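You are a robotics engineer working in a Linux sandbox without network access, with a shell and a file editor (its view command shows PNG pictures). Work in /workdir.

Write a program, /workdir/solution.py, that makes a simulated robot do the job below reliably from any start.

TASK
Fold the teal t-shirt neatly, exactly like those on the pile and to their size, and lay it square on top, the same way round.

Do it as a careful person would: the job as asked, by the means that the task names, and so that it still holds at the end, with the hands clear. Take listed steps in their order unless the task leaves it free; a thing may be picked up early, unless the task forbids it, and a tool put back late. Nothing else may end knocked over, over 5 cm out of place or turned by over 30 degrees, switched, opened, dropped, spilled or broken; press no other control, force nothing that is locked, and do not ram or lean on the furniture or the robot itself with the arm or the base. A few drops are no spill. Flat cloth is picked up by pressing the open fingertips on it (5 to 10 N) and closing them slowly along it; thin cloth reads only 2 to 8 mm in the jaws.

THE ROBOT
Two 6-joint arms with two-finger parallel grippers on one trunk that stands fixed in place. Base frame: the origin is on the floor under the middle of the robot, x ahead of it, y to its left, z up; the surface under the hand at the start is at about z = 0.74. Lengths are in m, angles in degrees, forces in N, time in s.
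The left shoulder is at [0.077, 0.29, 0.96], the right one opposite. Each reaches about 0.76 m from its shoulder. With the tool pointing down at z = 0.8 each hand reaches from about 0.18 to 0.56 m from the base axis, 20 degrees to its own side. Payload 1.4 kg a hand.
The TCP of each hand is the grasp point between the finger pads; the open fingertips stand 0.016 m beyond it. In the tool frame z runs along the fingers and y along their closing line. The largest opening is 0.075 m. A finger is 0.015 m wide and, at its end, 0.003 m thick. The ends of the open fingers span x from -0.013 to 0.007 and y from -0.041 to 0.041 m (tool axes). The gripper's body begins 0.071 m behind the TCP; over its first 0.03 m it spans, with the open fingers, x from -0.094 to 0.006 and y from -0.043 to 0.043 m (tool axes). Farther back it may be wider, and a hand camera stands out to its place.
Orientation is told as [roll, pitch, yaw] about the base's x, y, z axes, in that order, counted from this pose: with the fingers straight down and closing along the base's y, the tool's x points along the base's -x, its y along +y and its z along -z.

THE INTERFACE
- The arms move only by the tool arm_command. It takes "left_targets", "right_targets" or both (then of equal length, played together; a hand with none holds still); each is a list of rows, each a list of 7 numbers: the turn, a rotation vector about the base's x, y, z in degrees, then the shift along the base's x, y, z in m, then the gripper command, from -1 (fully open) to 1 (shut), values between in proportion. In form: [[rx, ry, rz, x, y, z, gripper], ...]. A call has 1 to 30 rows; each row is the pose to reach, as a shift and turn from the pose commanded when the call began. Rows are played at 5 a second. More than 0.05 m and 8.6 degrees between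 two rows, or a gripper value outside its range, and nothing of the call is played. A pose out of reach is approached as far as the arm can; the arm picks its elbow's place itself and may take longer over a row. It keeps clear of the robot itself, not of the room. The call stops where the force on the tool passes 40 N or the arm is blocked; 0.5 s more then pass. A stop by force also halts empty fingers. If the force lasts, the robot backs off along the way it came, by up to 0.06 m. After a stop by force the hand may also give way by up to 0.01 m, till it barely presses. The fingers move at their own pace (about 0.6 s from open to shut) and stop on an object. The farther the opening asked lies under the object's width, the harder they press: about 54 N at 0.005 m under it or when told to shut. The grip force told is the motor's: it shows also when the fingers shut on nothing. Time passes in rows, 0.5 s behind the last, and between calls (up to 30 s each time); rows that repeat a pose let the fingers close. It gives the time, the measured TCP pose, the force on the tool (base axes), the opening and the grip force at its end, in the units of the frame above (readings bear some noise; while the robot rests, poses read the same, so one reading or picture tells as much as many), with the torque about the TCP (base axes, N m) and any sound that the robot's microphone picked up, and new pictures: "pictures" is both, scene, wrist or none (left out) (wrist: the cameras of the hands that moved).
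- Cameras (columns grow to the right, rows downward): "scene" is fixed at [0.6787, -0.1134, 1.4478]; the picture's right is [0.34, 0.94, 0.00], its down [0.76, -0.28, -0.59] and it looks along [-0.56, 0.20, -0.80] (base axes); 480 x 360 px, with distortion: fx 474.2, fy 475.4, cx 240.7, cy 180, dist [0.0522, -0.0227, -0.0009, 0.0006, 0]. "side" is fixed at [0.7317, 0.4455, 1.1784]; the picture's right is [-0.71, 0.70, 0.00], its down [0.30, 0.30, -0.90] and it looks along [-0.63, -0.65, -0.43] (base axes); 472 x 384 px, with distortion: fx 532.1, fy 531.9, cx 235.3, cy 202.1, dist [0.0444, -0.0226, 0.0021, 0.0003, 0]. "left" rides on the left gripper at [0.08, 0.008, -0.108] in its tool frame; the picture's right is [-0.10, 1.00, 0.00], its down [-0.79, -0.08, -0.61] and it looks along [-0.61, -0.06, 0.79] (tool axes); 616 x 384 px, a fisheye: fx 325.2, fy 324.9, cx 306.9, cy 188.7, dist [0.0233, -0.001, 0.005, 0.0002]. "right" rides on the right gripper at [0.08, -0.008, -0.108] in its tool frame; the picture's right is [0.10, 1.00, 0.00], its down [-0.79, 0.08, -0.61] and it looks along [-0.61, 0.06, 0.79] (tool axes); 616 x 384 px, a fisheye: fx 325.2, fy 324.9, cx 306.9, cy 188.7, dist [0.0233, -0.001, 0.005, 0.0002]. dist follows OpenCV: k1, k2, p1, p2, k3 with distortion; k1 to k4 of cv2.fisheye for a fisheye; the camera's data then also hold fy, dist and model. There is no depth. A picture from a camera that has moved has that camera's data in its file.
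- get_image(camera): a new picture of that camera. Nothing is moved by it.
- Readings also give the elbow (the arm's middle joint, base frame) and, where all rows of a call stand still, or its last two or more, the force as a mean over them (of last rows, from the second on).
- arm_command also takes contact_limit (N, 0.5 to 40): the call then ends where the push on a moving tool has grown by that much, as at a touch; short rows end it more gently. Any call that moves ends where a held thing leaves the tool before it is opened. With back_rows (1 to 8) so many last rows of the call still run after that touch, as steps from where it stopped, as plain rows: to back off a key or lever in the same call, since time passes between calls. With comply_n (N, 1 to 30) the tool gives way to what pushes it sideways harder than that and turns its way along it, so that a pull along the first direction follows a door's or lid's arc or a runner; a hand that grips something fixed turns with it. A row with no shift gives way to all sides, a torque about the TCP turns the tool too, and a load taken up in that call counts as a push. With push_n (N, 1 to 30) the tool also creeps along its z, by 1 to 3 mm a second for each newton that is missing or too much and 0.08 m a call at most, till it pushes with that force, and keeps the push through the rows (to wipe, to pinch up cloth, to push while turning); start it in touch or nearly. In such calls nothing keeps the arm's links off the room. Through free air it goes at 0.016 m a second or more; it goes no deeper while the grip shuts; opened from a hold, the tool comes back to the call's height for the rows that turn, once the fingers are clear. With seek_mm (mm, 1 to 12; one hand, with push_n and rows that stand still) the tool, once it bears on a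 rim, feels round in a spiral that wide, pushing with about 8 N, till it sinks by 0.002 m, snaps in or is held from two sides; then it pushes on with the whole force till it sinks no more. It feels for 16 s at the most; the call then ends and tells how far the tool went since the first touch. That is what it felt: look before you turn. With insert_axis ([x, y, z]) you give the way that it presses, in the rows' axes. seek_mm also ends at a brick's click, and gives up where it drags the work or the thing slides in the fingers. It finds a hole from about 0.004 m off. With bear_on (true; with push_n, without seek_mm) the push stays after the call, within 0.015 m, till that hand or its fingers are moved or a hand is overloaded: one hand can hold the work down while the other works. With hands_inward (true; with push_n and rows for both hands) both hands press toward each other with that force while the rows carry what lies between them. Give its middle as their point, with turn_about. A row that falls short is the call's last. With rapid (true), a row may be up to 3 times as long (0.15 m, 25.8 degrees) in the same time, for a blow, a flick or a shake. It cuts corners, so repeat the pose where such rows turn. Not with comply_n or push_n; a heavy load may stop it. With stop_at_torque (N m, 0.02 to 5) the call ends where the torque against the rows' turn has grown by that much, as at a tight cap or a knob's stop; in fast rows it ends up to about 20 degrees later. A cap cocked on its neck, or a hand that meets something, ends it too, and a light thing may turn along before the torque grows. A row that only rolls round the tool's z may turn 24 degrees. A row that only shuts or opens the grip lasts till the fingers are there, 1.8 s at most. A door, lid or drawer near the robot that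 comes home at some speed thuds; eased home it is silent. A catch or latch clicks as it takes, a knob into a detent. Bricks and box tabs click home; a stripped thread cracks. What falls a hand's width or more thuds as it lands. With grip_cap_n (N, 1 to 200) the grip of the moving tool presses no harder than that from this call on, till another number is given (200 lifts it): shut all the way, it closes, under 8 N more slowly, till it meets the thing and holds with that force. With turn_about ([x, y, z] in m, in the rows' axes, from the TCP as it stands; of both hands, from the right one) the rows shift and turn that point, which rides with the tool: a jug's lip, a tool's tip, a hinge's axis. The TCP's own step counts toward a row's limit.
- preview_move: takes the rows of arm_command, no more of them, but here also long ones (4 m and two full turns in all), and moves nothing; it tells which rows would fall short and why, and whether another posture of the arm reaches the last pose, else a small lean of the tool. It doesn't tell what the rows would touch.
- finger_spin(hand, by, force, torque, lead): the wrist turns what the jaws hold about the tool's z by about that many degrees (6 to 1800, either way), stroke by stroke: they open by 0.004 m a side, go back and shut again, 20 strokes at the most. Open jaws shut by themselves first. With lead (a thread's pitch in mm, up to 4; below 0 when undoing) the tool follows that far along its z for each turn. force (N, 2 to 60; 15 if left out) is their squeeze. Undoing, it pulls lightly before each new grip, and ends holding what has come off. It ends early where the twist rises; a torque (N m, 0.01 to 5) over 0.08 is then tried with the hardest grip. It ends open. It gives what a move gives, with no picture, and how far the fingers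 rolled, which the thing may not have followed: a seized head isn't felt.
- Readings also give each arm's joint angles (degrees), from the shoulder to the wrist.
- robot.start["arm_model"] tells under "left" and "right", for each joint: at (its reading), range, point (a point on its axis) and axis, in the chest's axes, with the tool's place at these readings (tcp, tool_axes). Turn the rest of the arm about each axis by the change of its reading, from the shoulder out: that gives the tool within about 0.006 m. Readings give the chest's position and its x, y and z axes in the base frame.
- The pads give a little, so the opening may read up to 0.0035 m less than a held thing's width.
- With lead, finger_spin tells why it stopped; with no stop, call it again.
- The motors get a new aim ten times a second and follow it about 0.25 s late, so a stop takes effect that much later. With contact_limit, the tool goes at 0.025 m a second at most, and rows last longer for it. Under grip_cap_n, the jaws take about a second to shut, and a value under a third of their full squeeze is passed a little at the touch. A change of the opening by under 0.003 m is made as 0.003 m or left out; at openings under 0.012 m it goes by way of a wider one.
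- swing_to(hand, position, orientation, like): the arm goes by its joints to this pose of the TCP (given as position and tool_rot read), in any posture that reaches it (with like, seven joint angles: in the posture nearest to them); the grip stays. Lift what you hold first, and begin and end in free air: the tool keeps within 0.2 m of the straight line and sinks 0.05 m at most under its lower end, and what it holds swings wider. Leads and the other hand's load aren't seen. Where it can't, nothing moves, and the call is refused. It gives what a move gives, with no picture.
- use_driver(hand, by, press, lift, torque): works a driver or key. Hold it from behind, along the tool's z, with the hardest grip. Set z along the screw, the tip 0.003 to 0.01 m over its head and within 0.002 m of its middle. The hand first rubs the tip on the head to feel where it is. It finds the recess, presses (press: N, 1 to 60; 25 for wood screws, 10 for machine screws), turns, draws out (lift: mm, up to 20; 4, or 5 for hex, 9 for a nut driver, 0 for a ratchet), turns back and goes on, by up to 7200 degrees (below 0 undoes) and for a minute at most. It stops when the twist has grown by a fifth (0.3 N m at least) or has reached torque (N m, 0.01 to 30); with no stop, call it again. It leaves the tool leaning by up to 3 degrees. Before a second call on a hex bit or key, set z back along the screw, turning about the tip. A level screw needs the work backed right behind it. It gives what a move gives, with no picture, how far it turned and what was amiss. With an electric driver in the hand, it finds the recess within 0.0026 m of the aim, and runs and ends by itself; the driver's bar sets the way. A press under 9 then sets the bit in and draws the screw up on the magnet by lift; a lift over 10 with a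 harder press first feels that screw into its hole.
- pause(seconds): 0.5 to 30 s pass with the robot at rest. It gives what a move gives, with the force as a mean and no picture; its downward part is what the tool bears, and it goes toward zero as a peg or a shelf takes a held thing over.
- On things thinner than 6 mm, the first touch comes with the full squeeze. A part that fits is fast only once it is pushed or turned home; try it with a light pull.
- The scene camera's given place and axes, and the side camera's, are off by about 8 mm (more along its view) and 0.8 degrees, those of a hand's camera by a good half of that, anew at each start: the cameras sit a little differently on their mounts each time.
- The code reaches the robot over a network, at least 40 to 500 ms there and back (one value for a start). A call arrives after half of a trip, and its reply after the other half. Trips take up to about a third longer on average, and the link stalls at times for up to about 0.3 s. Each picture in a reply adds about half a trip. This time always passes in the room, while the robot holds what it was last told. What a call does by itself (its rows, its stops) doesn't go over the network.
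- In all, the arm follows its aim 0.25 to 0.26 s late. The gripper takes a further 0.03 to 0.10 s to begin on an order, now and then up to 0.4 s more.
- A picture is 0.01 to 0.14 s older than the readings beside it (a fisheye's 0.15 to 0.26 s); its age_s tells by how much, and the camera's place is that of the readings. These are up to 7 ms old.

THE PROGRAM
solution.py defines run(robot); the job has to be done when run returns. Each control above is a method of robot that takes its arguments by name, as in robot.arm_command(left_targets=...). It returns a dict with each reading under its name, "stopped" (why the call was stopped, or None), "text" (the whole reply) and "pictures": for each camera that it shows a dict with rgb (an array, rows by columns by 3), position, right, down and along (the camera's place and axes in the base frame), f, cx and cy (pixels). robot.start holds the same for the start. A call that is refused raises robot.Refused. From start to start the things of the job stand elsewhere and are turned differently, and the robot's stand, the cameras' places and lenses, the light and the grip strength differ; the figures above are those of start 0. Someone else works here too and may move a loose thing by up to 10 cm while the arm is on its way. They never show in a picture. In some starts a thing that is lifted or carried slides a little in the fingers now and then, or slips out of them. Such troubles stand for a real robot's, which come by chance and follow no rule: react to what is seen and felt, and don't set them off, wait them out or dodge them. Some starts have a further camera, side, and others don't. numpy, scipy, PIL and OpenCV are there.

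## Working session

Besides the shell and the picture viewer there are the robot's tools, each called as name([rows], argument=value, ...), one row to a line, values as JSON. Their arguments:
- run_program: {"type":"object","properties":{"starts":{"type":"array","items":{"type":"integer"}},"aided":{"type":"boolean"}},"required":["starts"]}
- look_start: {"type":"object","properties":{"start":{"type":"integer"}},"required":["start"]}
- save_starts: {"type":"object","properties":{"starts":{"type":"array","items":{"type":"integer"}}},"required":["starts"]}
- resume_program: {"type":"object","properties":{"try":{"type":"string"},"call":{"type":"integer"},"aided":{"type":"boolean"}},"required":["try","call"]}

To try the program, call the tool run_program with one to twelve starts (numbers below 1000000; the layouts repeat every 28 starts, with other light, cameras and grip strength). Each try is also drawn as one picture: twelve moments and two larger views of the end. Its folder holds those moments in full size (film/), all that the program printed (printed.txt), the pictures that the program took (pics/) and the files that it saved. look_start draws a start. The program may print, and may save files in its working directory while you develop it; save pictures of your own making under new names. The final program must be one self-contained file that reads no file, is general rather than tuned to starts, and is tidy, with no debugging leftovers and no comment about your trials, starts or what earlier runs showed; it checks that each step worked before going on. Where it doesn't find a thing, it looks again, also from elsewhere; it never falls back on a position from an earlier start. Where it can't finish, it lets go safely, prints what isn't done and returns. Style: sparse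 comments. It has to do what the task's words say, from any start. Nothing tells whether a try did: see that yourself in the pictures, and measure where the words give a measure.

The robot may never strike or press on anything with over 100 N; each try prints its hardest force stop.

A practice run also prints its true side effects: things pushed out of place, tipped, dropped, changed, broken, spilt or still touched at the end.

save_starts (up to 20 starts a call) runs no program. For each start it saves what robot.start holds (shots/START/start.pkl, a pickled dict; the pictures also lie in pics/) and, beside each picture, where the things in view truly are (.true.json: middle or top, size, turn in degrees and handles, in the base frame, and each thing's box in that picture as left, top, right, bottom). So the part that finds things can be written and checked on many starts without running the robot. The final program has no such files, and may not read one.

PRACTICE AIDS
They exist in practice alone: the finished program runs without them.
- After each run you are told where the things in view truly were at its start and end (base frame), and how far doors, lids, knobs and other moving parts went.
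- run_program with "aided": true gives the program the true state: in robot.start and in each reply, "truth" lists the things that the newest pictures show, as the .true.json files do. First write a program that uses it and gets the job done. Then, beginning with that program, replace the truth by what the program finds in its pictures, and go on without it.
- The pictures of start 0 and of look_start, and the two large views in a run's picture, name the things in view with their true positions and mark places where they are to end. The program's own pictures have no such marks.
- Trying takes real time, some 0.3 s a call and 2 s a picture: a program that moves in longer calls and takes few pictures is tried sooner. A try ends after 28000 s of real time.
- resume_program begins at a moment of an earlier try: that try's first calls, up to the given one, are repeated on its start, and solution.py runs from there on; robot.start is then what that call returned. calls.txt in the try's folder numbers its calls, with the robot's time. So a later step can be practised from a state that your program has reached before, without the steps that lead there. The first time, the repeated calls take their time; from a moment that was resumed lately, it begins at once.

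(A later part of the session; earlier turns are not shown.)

```bash
cd /workdir/dev; wc -l *.py; cat job.py
```

```text
    24 alt.py
    42 base0.py
    28 cam.py
   134 common.py
   394 core.py
    46 devlog.py
    11 drag.py
    24 e1.py
    12 e10.py
    10 e11.py
    17 e12.py
    18 e13.py
    23 e2.py
    44 e3.py
    47 e4.py
    53 e5.py
    16 e6.py
    36 e7.py
    11 e8.py
    24 e9.py
     4 ed.py
    12 grid.py
    48 hooks.py
   377 job.py
    30 kin.py
    23 lib.py
     7 mk.py
   198 motion.py
   111 pile.py
    13 raw.py
    21 reach.py
    13 replay.py
    26 seg.py
    13 sheets.py
    12 sizes.py
   113 survey.py
    10 t1.py
    14 t10.py
    17 t11.py
    10 t12.py
    45 t2.py
    28 t3.py
    33 t4.py
    23 t5.py
    12 t6.py
    27 t7.py
    17 t8.py
    16 t9.py
     1 var.py
  2288 total


# ---------------------------------------------------------------- making room

CUFF = np.array([0.325, 0.218])  # where the inner finger presses to pinch a sleeve
HAND_ROOM = box(0.40, 0.52)
NEAREST_PINCH = 0.27  # nearer than this the hands meet the robot's own stand


def strain(robot, table, pile, places, angle, slack=0.0):
    """How far the arms must stretch to fold a shirt with its hem at each place; infinite without room for it."""
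    def at(points):
        return places[:, None] + Frame(0, 0, angle).world(points)

    border = np.vstack([np.linspace(a, b, 12) for a, b in zip(HAND_ROOM, np.roll(HAND_ROOM, -1, 0))])
    beside = np.abs(pile.frame.local(at(border)) - [pile.size[0] / 2, 0]) - pile.size / 2
    room = ((np.linalg.norm(np.maximum(beside, 0), axis=2).min(1) > 0.03 - slack)
            & (table.depth(at(PATTERN)).min(1) > 0.025 - slack)
            & (at([[0.04, 0.075], [0.04, -0.075]])[..., 0].min(1) > NEAREST_PINCH + 0.012 - slack))
    cost = 0.01 * angle ** 2
    for hand, side in SIDE.items():
        spots = at(np.array([CUFF, [CUFF[0], -0.02], [0.37, 0.075]]) * [1, side])
        cost = cost + (np.maximum(np.linalg.norm(spots - robot.arms[hand].points[0, :2], axis=2) - 0.47, 0) ** 2).sum(1)
    return np.where(room, cost, np.inf)


def best_place(robot, table, pile, shirt):
    """A frame with room to fold in, within easy reach and not far from the shirt."""
    places = Frame(0, 0, 0).grid(np.arange(0.2, 0.42, 0.005), np.arange(-0.25, 0.25, 0.01), 0)[..., :2].reshape(-1, 2)
    best = np.inf, None
    for angle in np.radians(np.arange(-20, 21, 2)):
        way = places + Frame(0, 0, angle).world([0.22, 0]) - shirt.frame.world([0.22, 0])
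        costs = (strain(robot, table, pile, places, angle) + 0.12 * np.linalg.norm(way, axis=1)
                 + 0.04 * abs(wrap(angle - shirt.frame.angle)))
        if costs.min() < best[0]:
            best = costs.min(), Frame(*places[costs.argmin()], angle)
    if best[1] is None:
        raise Unfinished("there is no room to fold the shirt")
    return best


def touching(robot, hand, frame, u, v, yaw=0, least=0):
    """A pose with both fingertips on the cloth that leans no more than it takes to get there; None if out of reach."""
    poses = (Aim(frame.at(u, v, TABLE + 0.001 + 0.005 * np.sin(np.radians(lean))), frame.tool(yaw, lean))
             for lean in range(least, 43, 3))
    return next((aim for aim in poses if robot.reaches(hand, aim)), None)


def each(aims, shift=0.0, rows=1, **changes):
    return {**{hand: aim.but(shift, **changes) for hand, aim in aims.items()}, "rows": rows}


def hovering(robot, aims):
    return {hand: robot.near(hand, aim.but(0.07 * UP)) for hand, aim in aims.items()}


def approach(robot, shirt, aims):
    """Brings the hands over their aims; False if the shirt is no longer under them."""
    return robot.travel(hovering(robot, aims)) and shirt.still_there(robot.views(*aims))


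def handholds(robot, shirt, goal):
    """Spots for the left and right hand from which the shirt is drawn to the goal with the least cloth pushed ahead."""
    cloth = Frame(0, 0, 0).grid(np.arange(0.01, 0.44, 0.02), np.arange(-0.25, 0.26, 0.02), 0)
    cloth = cloth[covered(cloth, shirt.shape)][:, :2]
    way = shirt.frame.local(goal.world(cloth)) - cloth
    way /= np.linalg.norm(way, axis=1)[:, None] + 1e-9
    friction = np.r_[way.mean(0), (cloth[:, 0] * way[:, 1] - cloth[:, 1] * way[:, 0]).mean()]

    def pushed(pair):
        (a, b), (c, d) = pair
        pulls = (np.linalg.pinv([[1, 0, 1, 0], [0, 1, 0, 1], [-b, a, -d, c]]) @ friction).reshape(2, 2)
        sizes = np.linalg.norm(pulls, axis=1) + 1e-9
        ahead = pair + np.arange(0, 0.5, 0.01)[:, None, None] * pulls / sizes[:, None]
        return sizes @ (covered(ahead, shirt.shape).sum(0) + 5)

    @functools.cache
    def poses(hand, u, v):
        return [f.at(u, v)[0] > NEAREST_PINCH and touching(robot, hand, f, u, v) for f in (shirt.frame, goal)]

    spots = [(u, v) for u in (0.04, 0.08, 0.14, 0.22, 0.29, 0.36) for v in (0.11, 0.0, -0.11)
             if covered(np.array([[u, v - 0.05], [u, v + 0.05]]), shirt.shape).all()]
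    pairs = [np.array([a, b]) for a in spots for b in spots if a[1] - b[1] > 0.2 or a[1] >= b[1] and abs(a[0] - b[0]) > 0.24]
    for pair in sorted(pairs, key=pushed):
        start, end = (dict(zip(HANDS, aims)) for aims in zip(*(poses(hand, *spot) for hand, spot in zip(HANDS, pair))))
        if all([*start.values(), *end.values()]) and not robot.collides(hovering(robot, start), start, end):
            return pair, start, end
    raise Unfinished("the shirt lies out of reach")


def slide(robot, shirt, goal):
    """Presses the shirt with both open hands and slides it to a frame."""
    spots, start, end = handholds(robot, shirt, goal)
    note("slide", spots.ravel(), (shirt.frame.local(goal.origin) * 1e3).round(), np.degrees(goal.angle - shirt.frame.angle).round())  # dev
    apart = (spots - spots.mean(0)) / np.linalg.norm(spots[0] - spots[1])
    taut = {hand: end[hand].but(goal.axes[:, :2] @ (0.008 * out)) for hand, out in zip(HANDS, apart)}
    if approach(robot, shirt, start):
        robot.move(each(start, 0.007 * UP, 2), each(start, rows=2, press=5), {},
                   each(taut, rows=int(shirt.frame.gap(goal, spots) / 0.015) + 2, press=5), {})
        now = {hand: robot.aims[hand].but(press=0) for hand in HANDS}
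        robot.move(each(now, 0.005 * UP, 2), each(now, 0.08 * UP))


# ---------------------------------------------------------------- folding

def pinch(robot, shirt, aims, outward, span, force=6):
    """Presses one finger of each hand on its aim and draws the other up to it from outward; False if any holds nothing."""
    wide = {hand: aim.but(outward[hand] * span / 2, opening=span) for hand, aim in aims.items()}
    shut = {hand: aim.but(outward[hand] * 0.002, opening=0) for hand, aim in aims.items()}
    if not approach(robot, shirt, wide):
        return False
    done = robot.move(each(wide, 0.006 * UP, 3), each(wide, rows=2, press=force), {}, each(shut, rows=4, press=force), {"rows": 2})
    if done and all(robot.holds(hand) for hand in aims):
        return True
    robot.move(each(wide, rows=3), each(wide, 0.08 * UP))
    return False


def swing(robot, starts, ends, height, rows, fullness):
    """Carries the pinches over in an arc."""
    legs = []
    for t in np.linspace(0, 1, rows + 1)[1:]:
        k = (t + (1 - np.cos(t * np.pi)) / 2) / 2
        legs.append({})
        for hand, start in starts.items():
            aim = start.toward(ends[hand], k).but(opening=0)
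            rise = (ends[hand].tip[2] - start.tip[2]) * (min(1, 3.5 * t) - k)
            legs[-1][hand] = aim.but(UP * (rise + height * abs(np.sin(t * np.pi)) ** fullness))
    return robot.move(*legs, pace=0.048)


def let_go(robot, onward, sweep, opening, lift=0.08):
    """Opens the pinches and strokes their tufts flat with the trailing finger."""
    aims = {hand: robot.aims[hand].but(opening=opening, press=0) for hand in onward}
    for shift, up, rows in ((opening / 2 - 0.002, 0, 2), (sweep, 0, 3), (sweep - 0.01, lift, 3)):
        yield {**{hand: aim.but(onward[hand] * shift + up * UP) for hand, aim in aims.items()}, "rows": rows}


def fold_side(robot, shirt, pile, hand):
    """Takes a sleeve by its cuff and lays that side of the shirt over the back."""
    side, frame = SIDE[hand], shirt.frame
    outward = side * frame.axes[:, 1]
    start = touching(robot, hand, frame, CUFF[0], side * CUFF[1])
    if start is None:
        raise Unfinished(f"the {hand} hand cannot reach the sleeve")
    crease = pile.size[1] / 2 + P.get("vf", 0.006)
    end = start.but(tip=frame.at(CUFF[0] + P.get("du", 0.01), side * (2 * crease - CUFF[1]), TABLE + 0.014))
    for sweep in (0.045, 0.03, 0.01):
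        farthest = robot.stretched(hand, end.but(-outward * sweep))
        if farthest:
            break
    else:
        raise Unfinished(f"the {hand} hand cannot reach across the shirt")
    note("side", hand, sweep, farthest.axes[2, 2].round(2))  # dev
    if pinch(robot, shirt, {hand: start}, {hand: outward}, 0.044):
        swing(robot, {hand: start}, {hand: end.but(axes=farthest.axes)}, P.get("sH", 0.035), P.get("sn", 10), 0.6)
        robot.move(*let_go(robot, {hand: -outward}, sweep, 0.02))


def fold_hem(robot, shirt, pile):
    """Takes the hem in both hands and lays it on the shoulders."""
    frame, (hem, low, high, _) = shirt.frame, shirt.sizes
    onward, bite = frame.axes[:, 0], P.get("d", 0.04)
    crease = NECK - pile.size[0] - P.get("long", 0.006)
    starts, ends = {}, {}
    for hand, side in SIDE.items():
        starts[hand] = touching(robot, hand, frame, hem + bite, side * (low - P.get("inset", 0.018)), -90 * side, P.get("lean", 33))
        if starts[hand] is None:
            raise Unfinished(f"the {hand} hand cannot reach the hem")
        ends[hand] = starts[hand].but(tip=frame.at(2 * crease - hem - bite - 0.036, side * (high - P.get("inset2", 0.02)), TABLE + P.get("zend", 0.027)))
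        tilts = (ends[hand].tilted(-frame.axes[:, 1], tilt) for tilt in range(P.get("tilt", 0), 50, 3))
        ends[hand] = next((aim for aim in tilts if robot.reaches(hand, aim.but(0.04 * onward))), None)
        if ends[hand] is None:
            raise Unfinished(f"the {hand} hand cannot reach the shoulders")
    if pinch(robot, shirt, starts, dict.fromkeys(HANDS, -onward), bite + P.get("out", 0.014), 5):
        swing(robot, starts, ends, P.get("H", 0.12), 14, 0.7)
        robot.move(*let_go(robot, dict.fromkeys(HANDS, onward), 0.04, P.get("op", 0.03)))
        return Shirt("packet", frame, (crease, low, high, 0))
    return shirt


# ---------------------------------------------------------------- onto the pile

# Ways of the held edge: distance toward the collar, height and the tool's tilt.
FLIP_LIFT = ((.04, .03, 10), (.01, .13, 5))
FLIP_DRAPE = ((.24, .235, 5), (.23, .19, 10), (.19, .12, 20), (.13, .06, 20), (.07, .035, 20), (.025, .02, 15))
CARRY_LIFT = ((.04, .03, 35), (.05, .10, 60), (.07, .2, 65), (.09, .29, 65))
CARRY_DRAPE = ((.28, .24, 60), (.265, .19, 60), (.205, .11, 55), (.13, .06, 45), (.07, .035, 40), (.025, .02, 35))
CARRY_LEAVE = ((.01, .02, 35), (-.015, .02, 35), (-.005, .12, 25))
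NEAREST_TIP = 0.2


def shove_path(robot, shirt, hand, goal):
    """Poses of the open hand on the packet's middle on its way to a goal; None if out of reach."""
    way, spin = goal.middle - shirt.middle, goal.frame.angle - shirt.frame.angle
    frames = [shirt.placed(shirt.middle + t * way, shirt.frame.angle + t * spin).frame for t in np.linspace(0, 1, 7)]
    best = np.inf, None
    for yaw in range(-180, 180, 15):
        ends = [touching(robot, hand, frame, shirt.centre, 0, yaw) for frame in frames[::6]]
        path = [None] if None in ends else [touching(robot, hand, frame, shirt.centre, 0, yaw) for frame in frames]
        if None not in path:
            rolls = np.array([robot.arms[hand].solve(aim.tcp, aim.axes)[0][5] for aim in path])
            if np.abs(np.diff(rolls)).max() < 1.5:
                best = min(best, (max(aim.axes[2, 2] for aim in path) + 0.1 * np.abs(rolls).max(), path), key=lambda pair: pair[0])
    return best[1]


def shove(robot, shirt, hand, goal):
    """Presses the packet with one open hand and slides and turns it toward a goal; gives it as it should then lie."""
    spin = wrap(goal.frame.angle - shirt.frame.angle)
    spins = sorted((spin, spin - 2 * np.pi * np.sign(spin)), key=abs)[:1 + (abs(spin) > 2.5)]
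    easy = np.array([0.37, 0.01 * SIDE[hand], TABLE])
    halts = [(goal.middle, angle) for angle in spins] + [(easy, angle) for angle in spins + [spin / 2, 0]]
    for middle, angle in halts:
        goal = shirt.placed(middle, shirt.frame.angle + angle)
        path = shove_path(robot, shirt, hand, goal)
        if path:
            break
    else:
        raise Unfinished("the folded shirt lies out of reach")
    note("shove", (middle * 1e3).round(), np.degrees(angle).round(), [int(np.degrees(np.arccos(min(1, -a.axes[2, 2])))) for a in path])  # dev
    path = [aim.but(P.get("thick", 0.008) * UP, press=P.get("pf", 3)) for aim in path]
    if not approach(robot, shirt, {hand: path[0].but(press=0)}):
        return shirt
    robot.move({hand: path[0].but(0.02 * UP, press=0), "rows": 2}, {hand: path[0], "rows": 3}, {},
               *[{hand: aim} for aim in path[1:]], {}, pace=0.02)
    now = robot.aims[hand].but(press=0)
    robot.move({hand: now.but(0.01 * UP), "rows": 2}, {hand: robot.near(hand, now.but(0.09 * UP))})
    return goal


def take_edge(robot, shirt, frames, yaws, span, least, slant):
    """Grips the packet's edge at frames that point into it; False if a hand holds nothing."""
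    behind, wide, shut = {}, {}, {}
    for hand, frame in frames.items():
        onward, across = frame.axes[:, 0], frame.axes[:, 1]
        for tilt, lean in itertools.product(range(slant, -1, -5), range(least, 43, 3)):
            closing = turn(-np.radians(tilt) * across) @ onward
            bite = 0.85 * span * closing @ onward
            tool = Aim(frame.at(0, 0, CLOTH + 0.005 * np.sin(np.radians(lean))), frame.tool(yaws[hand], lean)).tilted(-across, tilt)
            if robot.reaches(hand, tool) and robot.reaches(hand, tool.but(onward * bite)):
                break
        else:
            raise Unfinished("the folded shirt lies out of reach")
        wide[hand], shut[hand] = tool.but(closing * span / 2 - 0.003 * onward, opening=span), tool.but(onward * bite, opening=0)
        behind[hand] = wide[hand].but(-0.012 * onward)
        note("pick", hand, tilt, lean)  # dev
    if not approach(robot, shirt, behind):
        return False
    done = robot.move(each(behind, 0.008 * UP, 3), each(behind, rows=2, press=3), each(wide, rows=2, press=3), {},
                      each(shut, rows=5, press=3), {"rows": 2})
    if done and all(robot.holds(hand) for hand in frames):
        return True
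    robot.move(each(wide, rows=3), each(behind, 0.1 * UP))
    return False


def trailing(robot, hand, frame, yaw, lean, u, z, wanted, floor=TABLE, spare=0.0):
    """A pose over a frame's axis that the hand reaches, tilted along that axis as near to the wanted angle as can be."""
    choices = sorted(itertools.product(range(-60, 71, 5), range(-40, 41, 5), (0, 0.01, 0.02, 0.03)),
                     key=lambda c: abs(c[0] - wanted) + 2 * abs(c[1]) + 2000 * c[2])
    back = spare * (UP / 2 - frame.axes[:, 0])
    for tilt, more, rise in choices:
        aim = Aim(frame.at(u, 0, z + rise), frame.tool(yaw, lean + more), 0).tilted(-frame.axes[:, 1], tilt)
        if all(pose.clears_stand and robot.reaches(hand, pose, floor) for pose in (aim, aim.but(back))):
            return aim
    raise Unfinished(f"the {hand} hand cannot reach {frame.at(u, 0, z).round(2)}")


def convey(robot, hands, *legs, pace=0.04):
    """Moves with the cloth in hand; where that fails it puts the cloth down and gives False."""
    if robot.move(*legs, pace=pace) and all(robot.holds(hand) for hand in hands):
        return True
    robot.release()
    return False


def turn_over(robot, shirt, goal):
    """Lifts the packet by its far, folded edge with both hands and lays it on its other face."""
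    crease, inset = shirt.sizes[0], shirt.sizes[1] - P.get("cin", 0.03)
    frames = {hand: shirt.frame.moved(crease, -side * inset) for hand, side in SIDE.items()}
    ends = {hand: goal.frame.moved(crease, side * inset) for hand, side in SIDE.items()}
    legs = [{hand: trailing(robot, hand, frames[hand], 90 * side, 33, u, TABLE + z, tilt) for hand, side in SIDE.items()}
            for u, z, tilt in FLIP_LIFT]
    legs += [{hand: trailing(robot, hand, ends[hand], -90 * side, 33, u, TABLE + z, tilt, spare=0.04 * (u < 0.05))
              for hand, side in SIDE.items()} for u, z, tilt in FLIP_DRAPE]
    if not (take_edge(robot, shirt, frames, {hand: 90 * side for hand, side in SIDE.items()}, 0.06, 33, 10)
            and convey(robot, HANDS, *legs)):
        return shirt
    robot.move(*let_go(robot, dict.fromkeys(HANDS, -goal.frame.axes[:, 0]), 0.035, 0.035))
    return goal


def carry(robot, shirt, pile, hand):
    """Lifts the packet by its folded edge and drapes it onto the pile, collar first; False if it did not get there."""
    crease, collar = shirt.sizes[0], shirt.sizes[3]
    yaw = 90 if pile.frame.local(robot.arms[hand].points[0])[1] < 0 else -90
    aside = -np.sign(yaw) * P.get("gx", 0.008)  # the fingers widen to one side of their tips
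    frame, goal = shirt.frame.moved(crease, aside, collar / (NECK - crease)), pile.frame.moved(P.get("back", -0.004), aside)
    nearest = (NEAREST_TIP - goal.origin[0]) / goal.axes[0, 0]
    lift = [{hand: trailing(robot, hand, frame, yaw, 0, u, TABLE + z, tilt)} for u, z, tilt in CARRY_LIFT]
    drape, leave = ([{hand: trailing(robot, hand, goal, yaw, 0, max(u, nearest), pile.top + z, tilt, pile.top)} for u, z, tilt in way]
                    for way in (CARRY_DRAPE, CARRY_LEAVE))
    note("tilts", yaw, [(int(np.degrees(np.arcsin(a[hand].axes[:, 2] @ goal.axes[:, 0])).round()), int((a[hand].tip[2] - pile.top) * 1e3 + .5)) for a in drape + leave])  # dev
    if not (take_edge(robot, shirt, {hand: frame}, {hand: yaw}, 0.074, 0, 15)
            and convey(robot, [hand], *lift, {"rows": 2})
            and convey(robot, [hand], drape[0], {"rows": 8}, pace=0.025)
            and convey(robot, [hand], *drape[1:], pace=0.049)):
        return False
    robot.move(*[each(leg, rows=3, opening=0.035) for leg in leave])
    return True


def check_stack(robot, pile):
    """Raises Unfinished unless the print on top lies as the pile's own did, one shirt higher."""
    views = views_over(robot, pile.middle + 0.02 * UP)
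    top = level_of(views, pile.middle)
    ending(robot, pile, views)  # dev
    likeness, frame = pile.find_print(views, top)
    off = frame.gap(pile.frame, box(*pile.size))
    note("CHECK", round(likeness, 2), round(top - pile.top, 3), (pile.frame.local(frame.at(pile.size[0] / 2, 0)) * 1e3 - [pile.size[0] * 500, 0]).round(), np.degrees(frame.angle - pile.frame.angle).round(), round(off, 3))  # dev
    if top < pile.top + 0.012 or likeness < 0.45:
        raise Unfinished("the shirt does not lie smooth on top of the pile")
    if off > 0.03:
        raise Unfinished(f"the shirt lies {off * 100:.0f} cm out of line with the pile")


def fold_and_stack(robot):
    frame, views = survey(robot)
    shirt = Shirt("flat", frame)
    pile = find_pile(robot, views, shirt.outline)
    table = Table(views, shirt.outline)
    slides, hand, side = 0, side_of(pile.middle), SIDE[side_of(pile.middle)]
    front = next((x for x in np.arange(0.24, 0.3, 0.005) if table.depth(np.array([x, 0])) > 0), 0.24)
    note("front", front)  # dev
    for _ in range(18):
        shirt = locate(robot, pile, shirt)
        note("SHIRT", shirt.stage, (shirt.middle[:2] * 1e3).round(), np.degrees(shirt.frame.angle).round(1), (np.array(shirt.sizes) * 1e3).round())  # dev
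        if shirt.stage == "flat":
            least, goal = best_place(robot, table, pile, shirt)
            if slides < 3 and strain(robot, table, pile, shirt.frame.origin[None, :2], shirt.frame.angle, 0.012)[0] > least + 0.015:
                slide(robot, shirt, goal)
                shirt, slides = Shirt("flat", goal), slides + 1
            else:
                fold_side(robot, shirt, pile, "left")
        elif shirt.stage == "one side":
            fold_side(robot, shirt, pile, "right")
        elif shirt.stage == "strip":
            shirt = fold_hem(robot, shirt, pile)
        else:
            face_down = shirt.placed([front + 0.11, 0.02 * side], side * np.radians(170))
            face_up = shirt.placed([front + 0.16, 0.02 * side], -side * np.radians(32))
            goal, play = (face_up, 0.17) if shirt.turned else (face_down, 0.35)
            if abs(wrap(shirt.frame.angle - goal.frame.angle)) > play or np.linalg.norm(goal.middle - shirt.middle) > 0.05:
                shirt = shove(robot, shirt, side_of(shirt.middle), goal)
            elif not shirt.turned:
                shirt = turn_over(robot, shirt, face_up)
            else:
                pile = (measure_pile(views_over(robot, pile.middle), pile.middle, shirt.outline)
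                        or find_pile(robot, [], shirt.outline))
                if carry(robot, shirt, pile, hand):
                    return check_stack(robot, pile)
    raise Unfinished("too many steps had to be repeated")


def run(robot):
    hands = Robot(robot)
    try:
        fold_and_stack(hands)
        print("The t-shirt lies folded on the pile.")
    except (Unfinished, robot.Refused) as trouble:
        print(f"The t-shirt is not folded and stacked as asked: {trouble}")
    try:
        hands.release()
        hands.travel({hand: resting(hand) for hand in HANDS})
    except (Unfinished, robot.Refused) as trouble:
        print(f"The hands are not back at rest: {trouble}")
```

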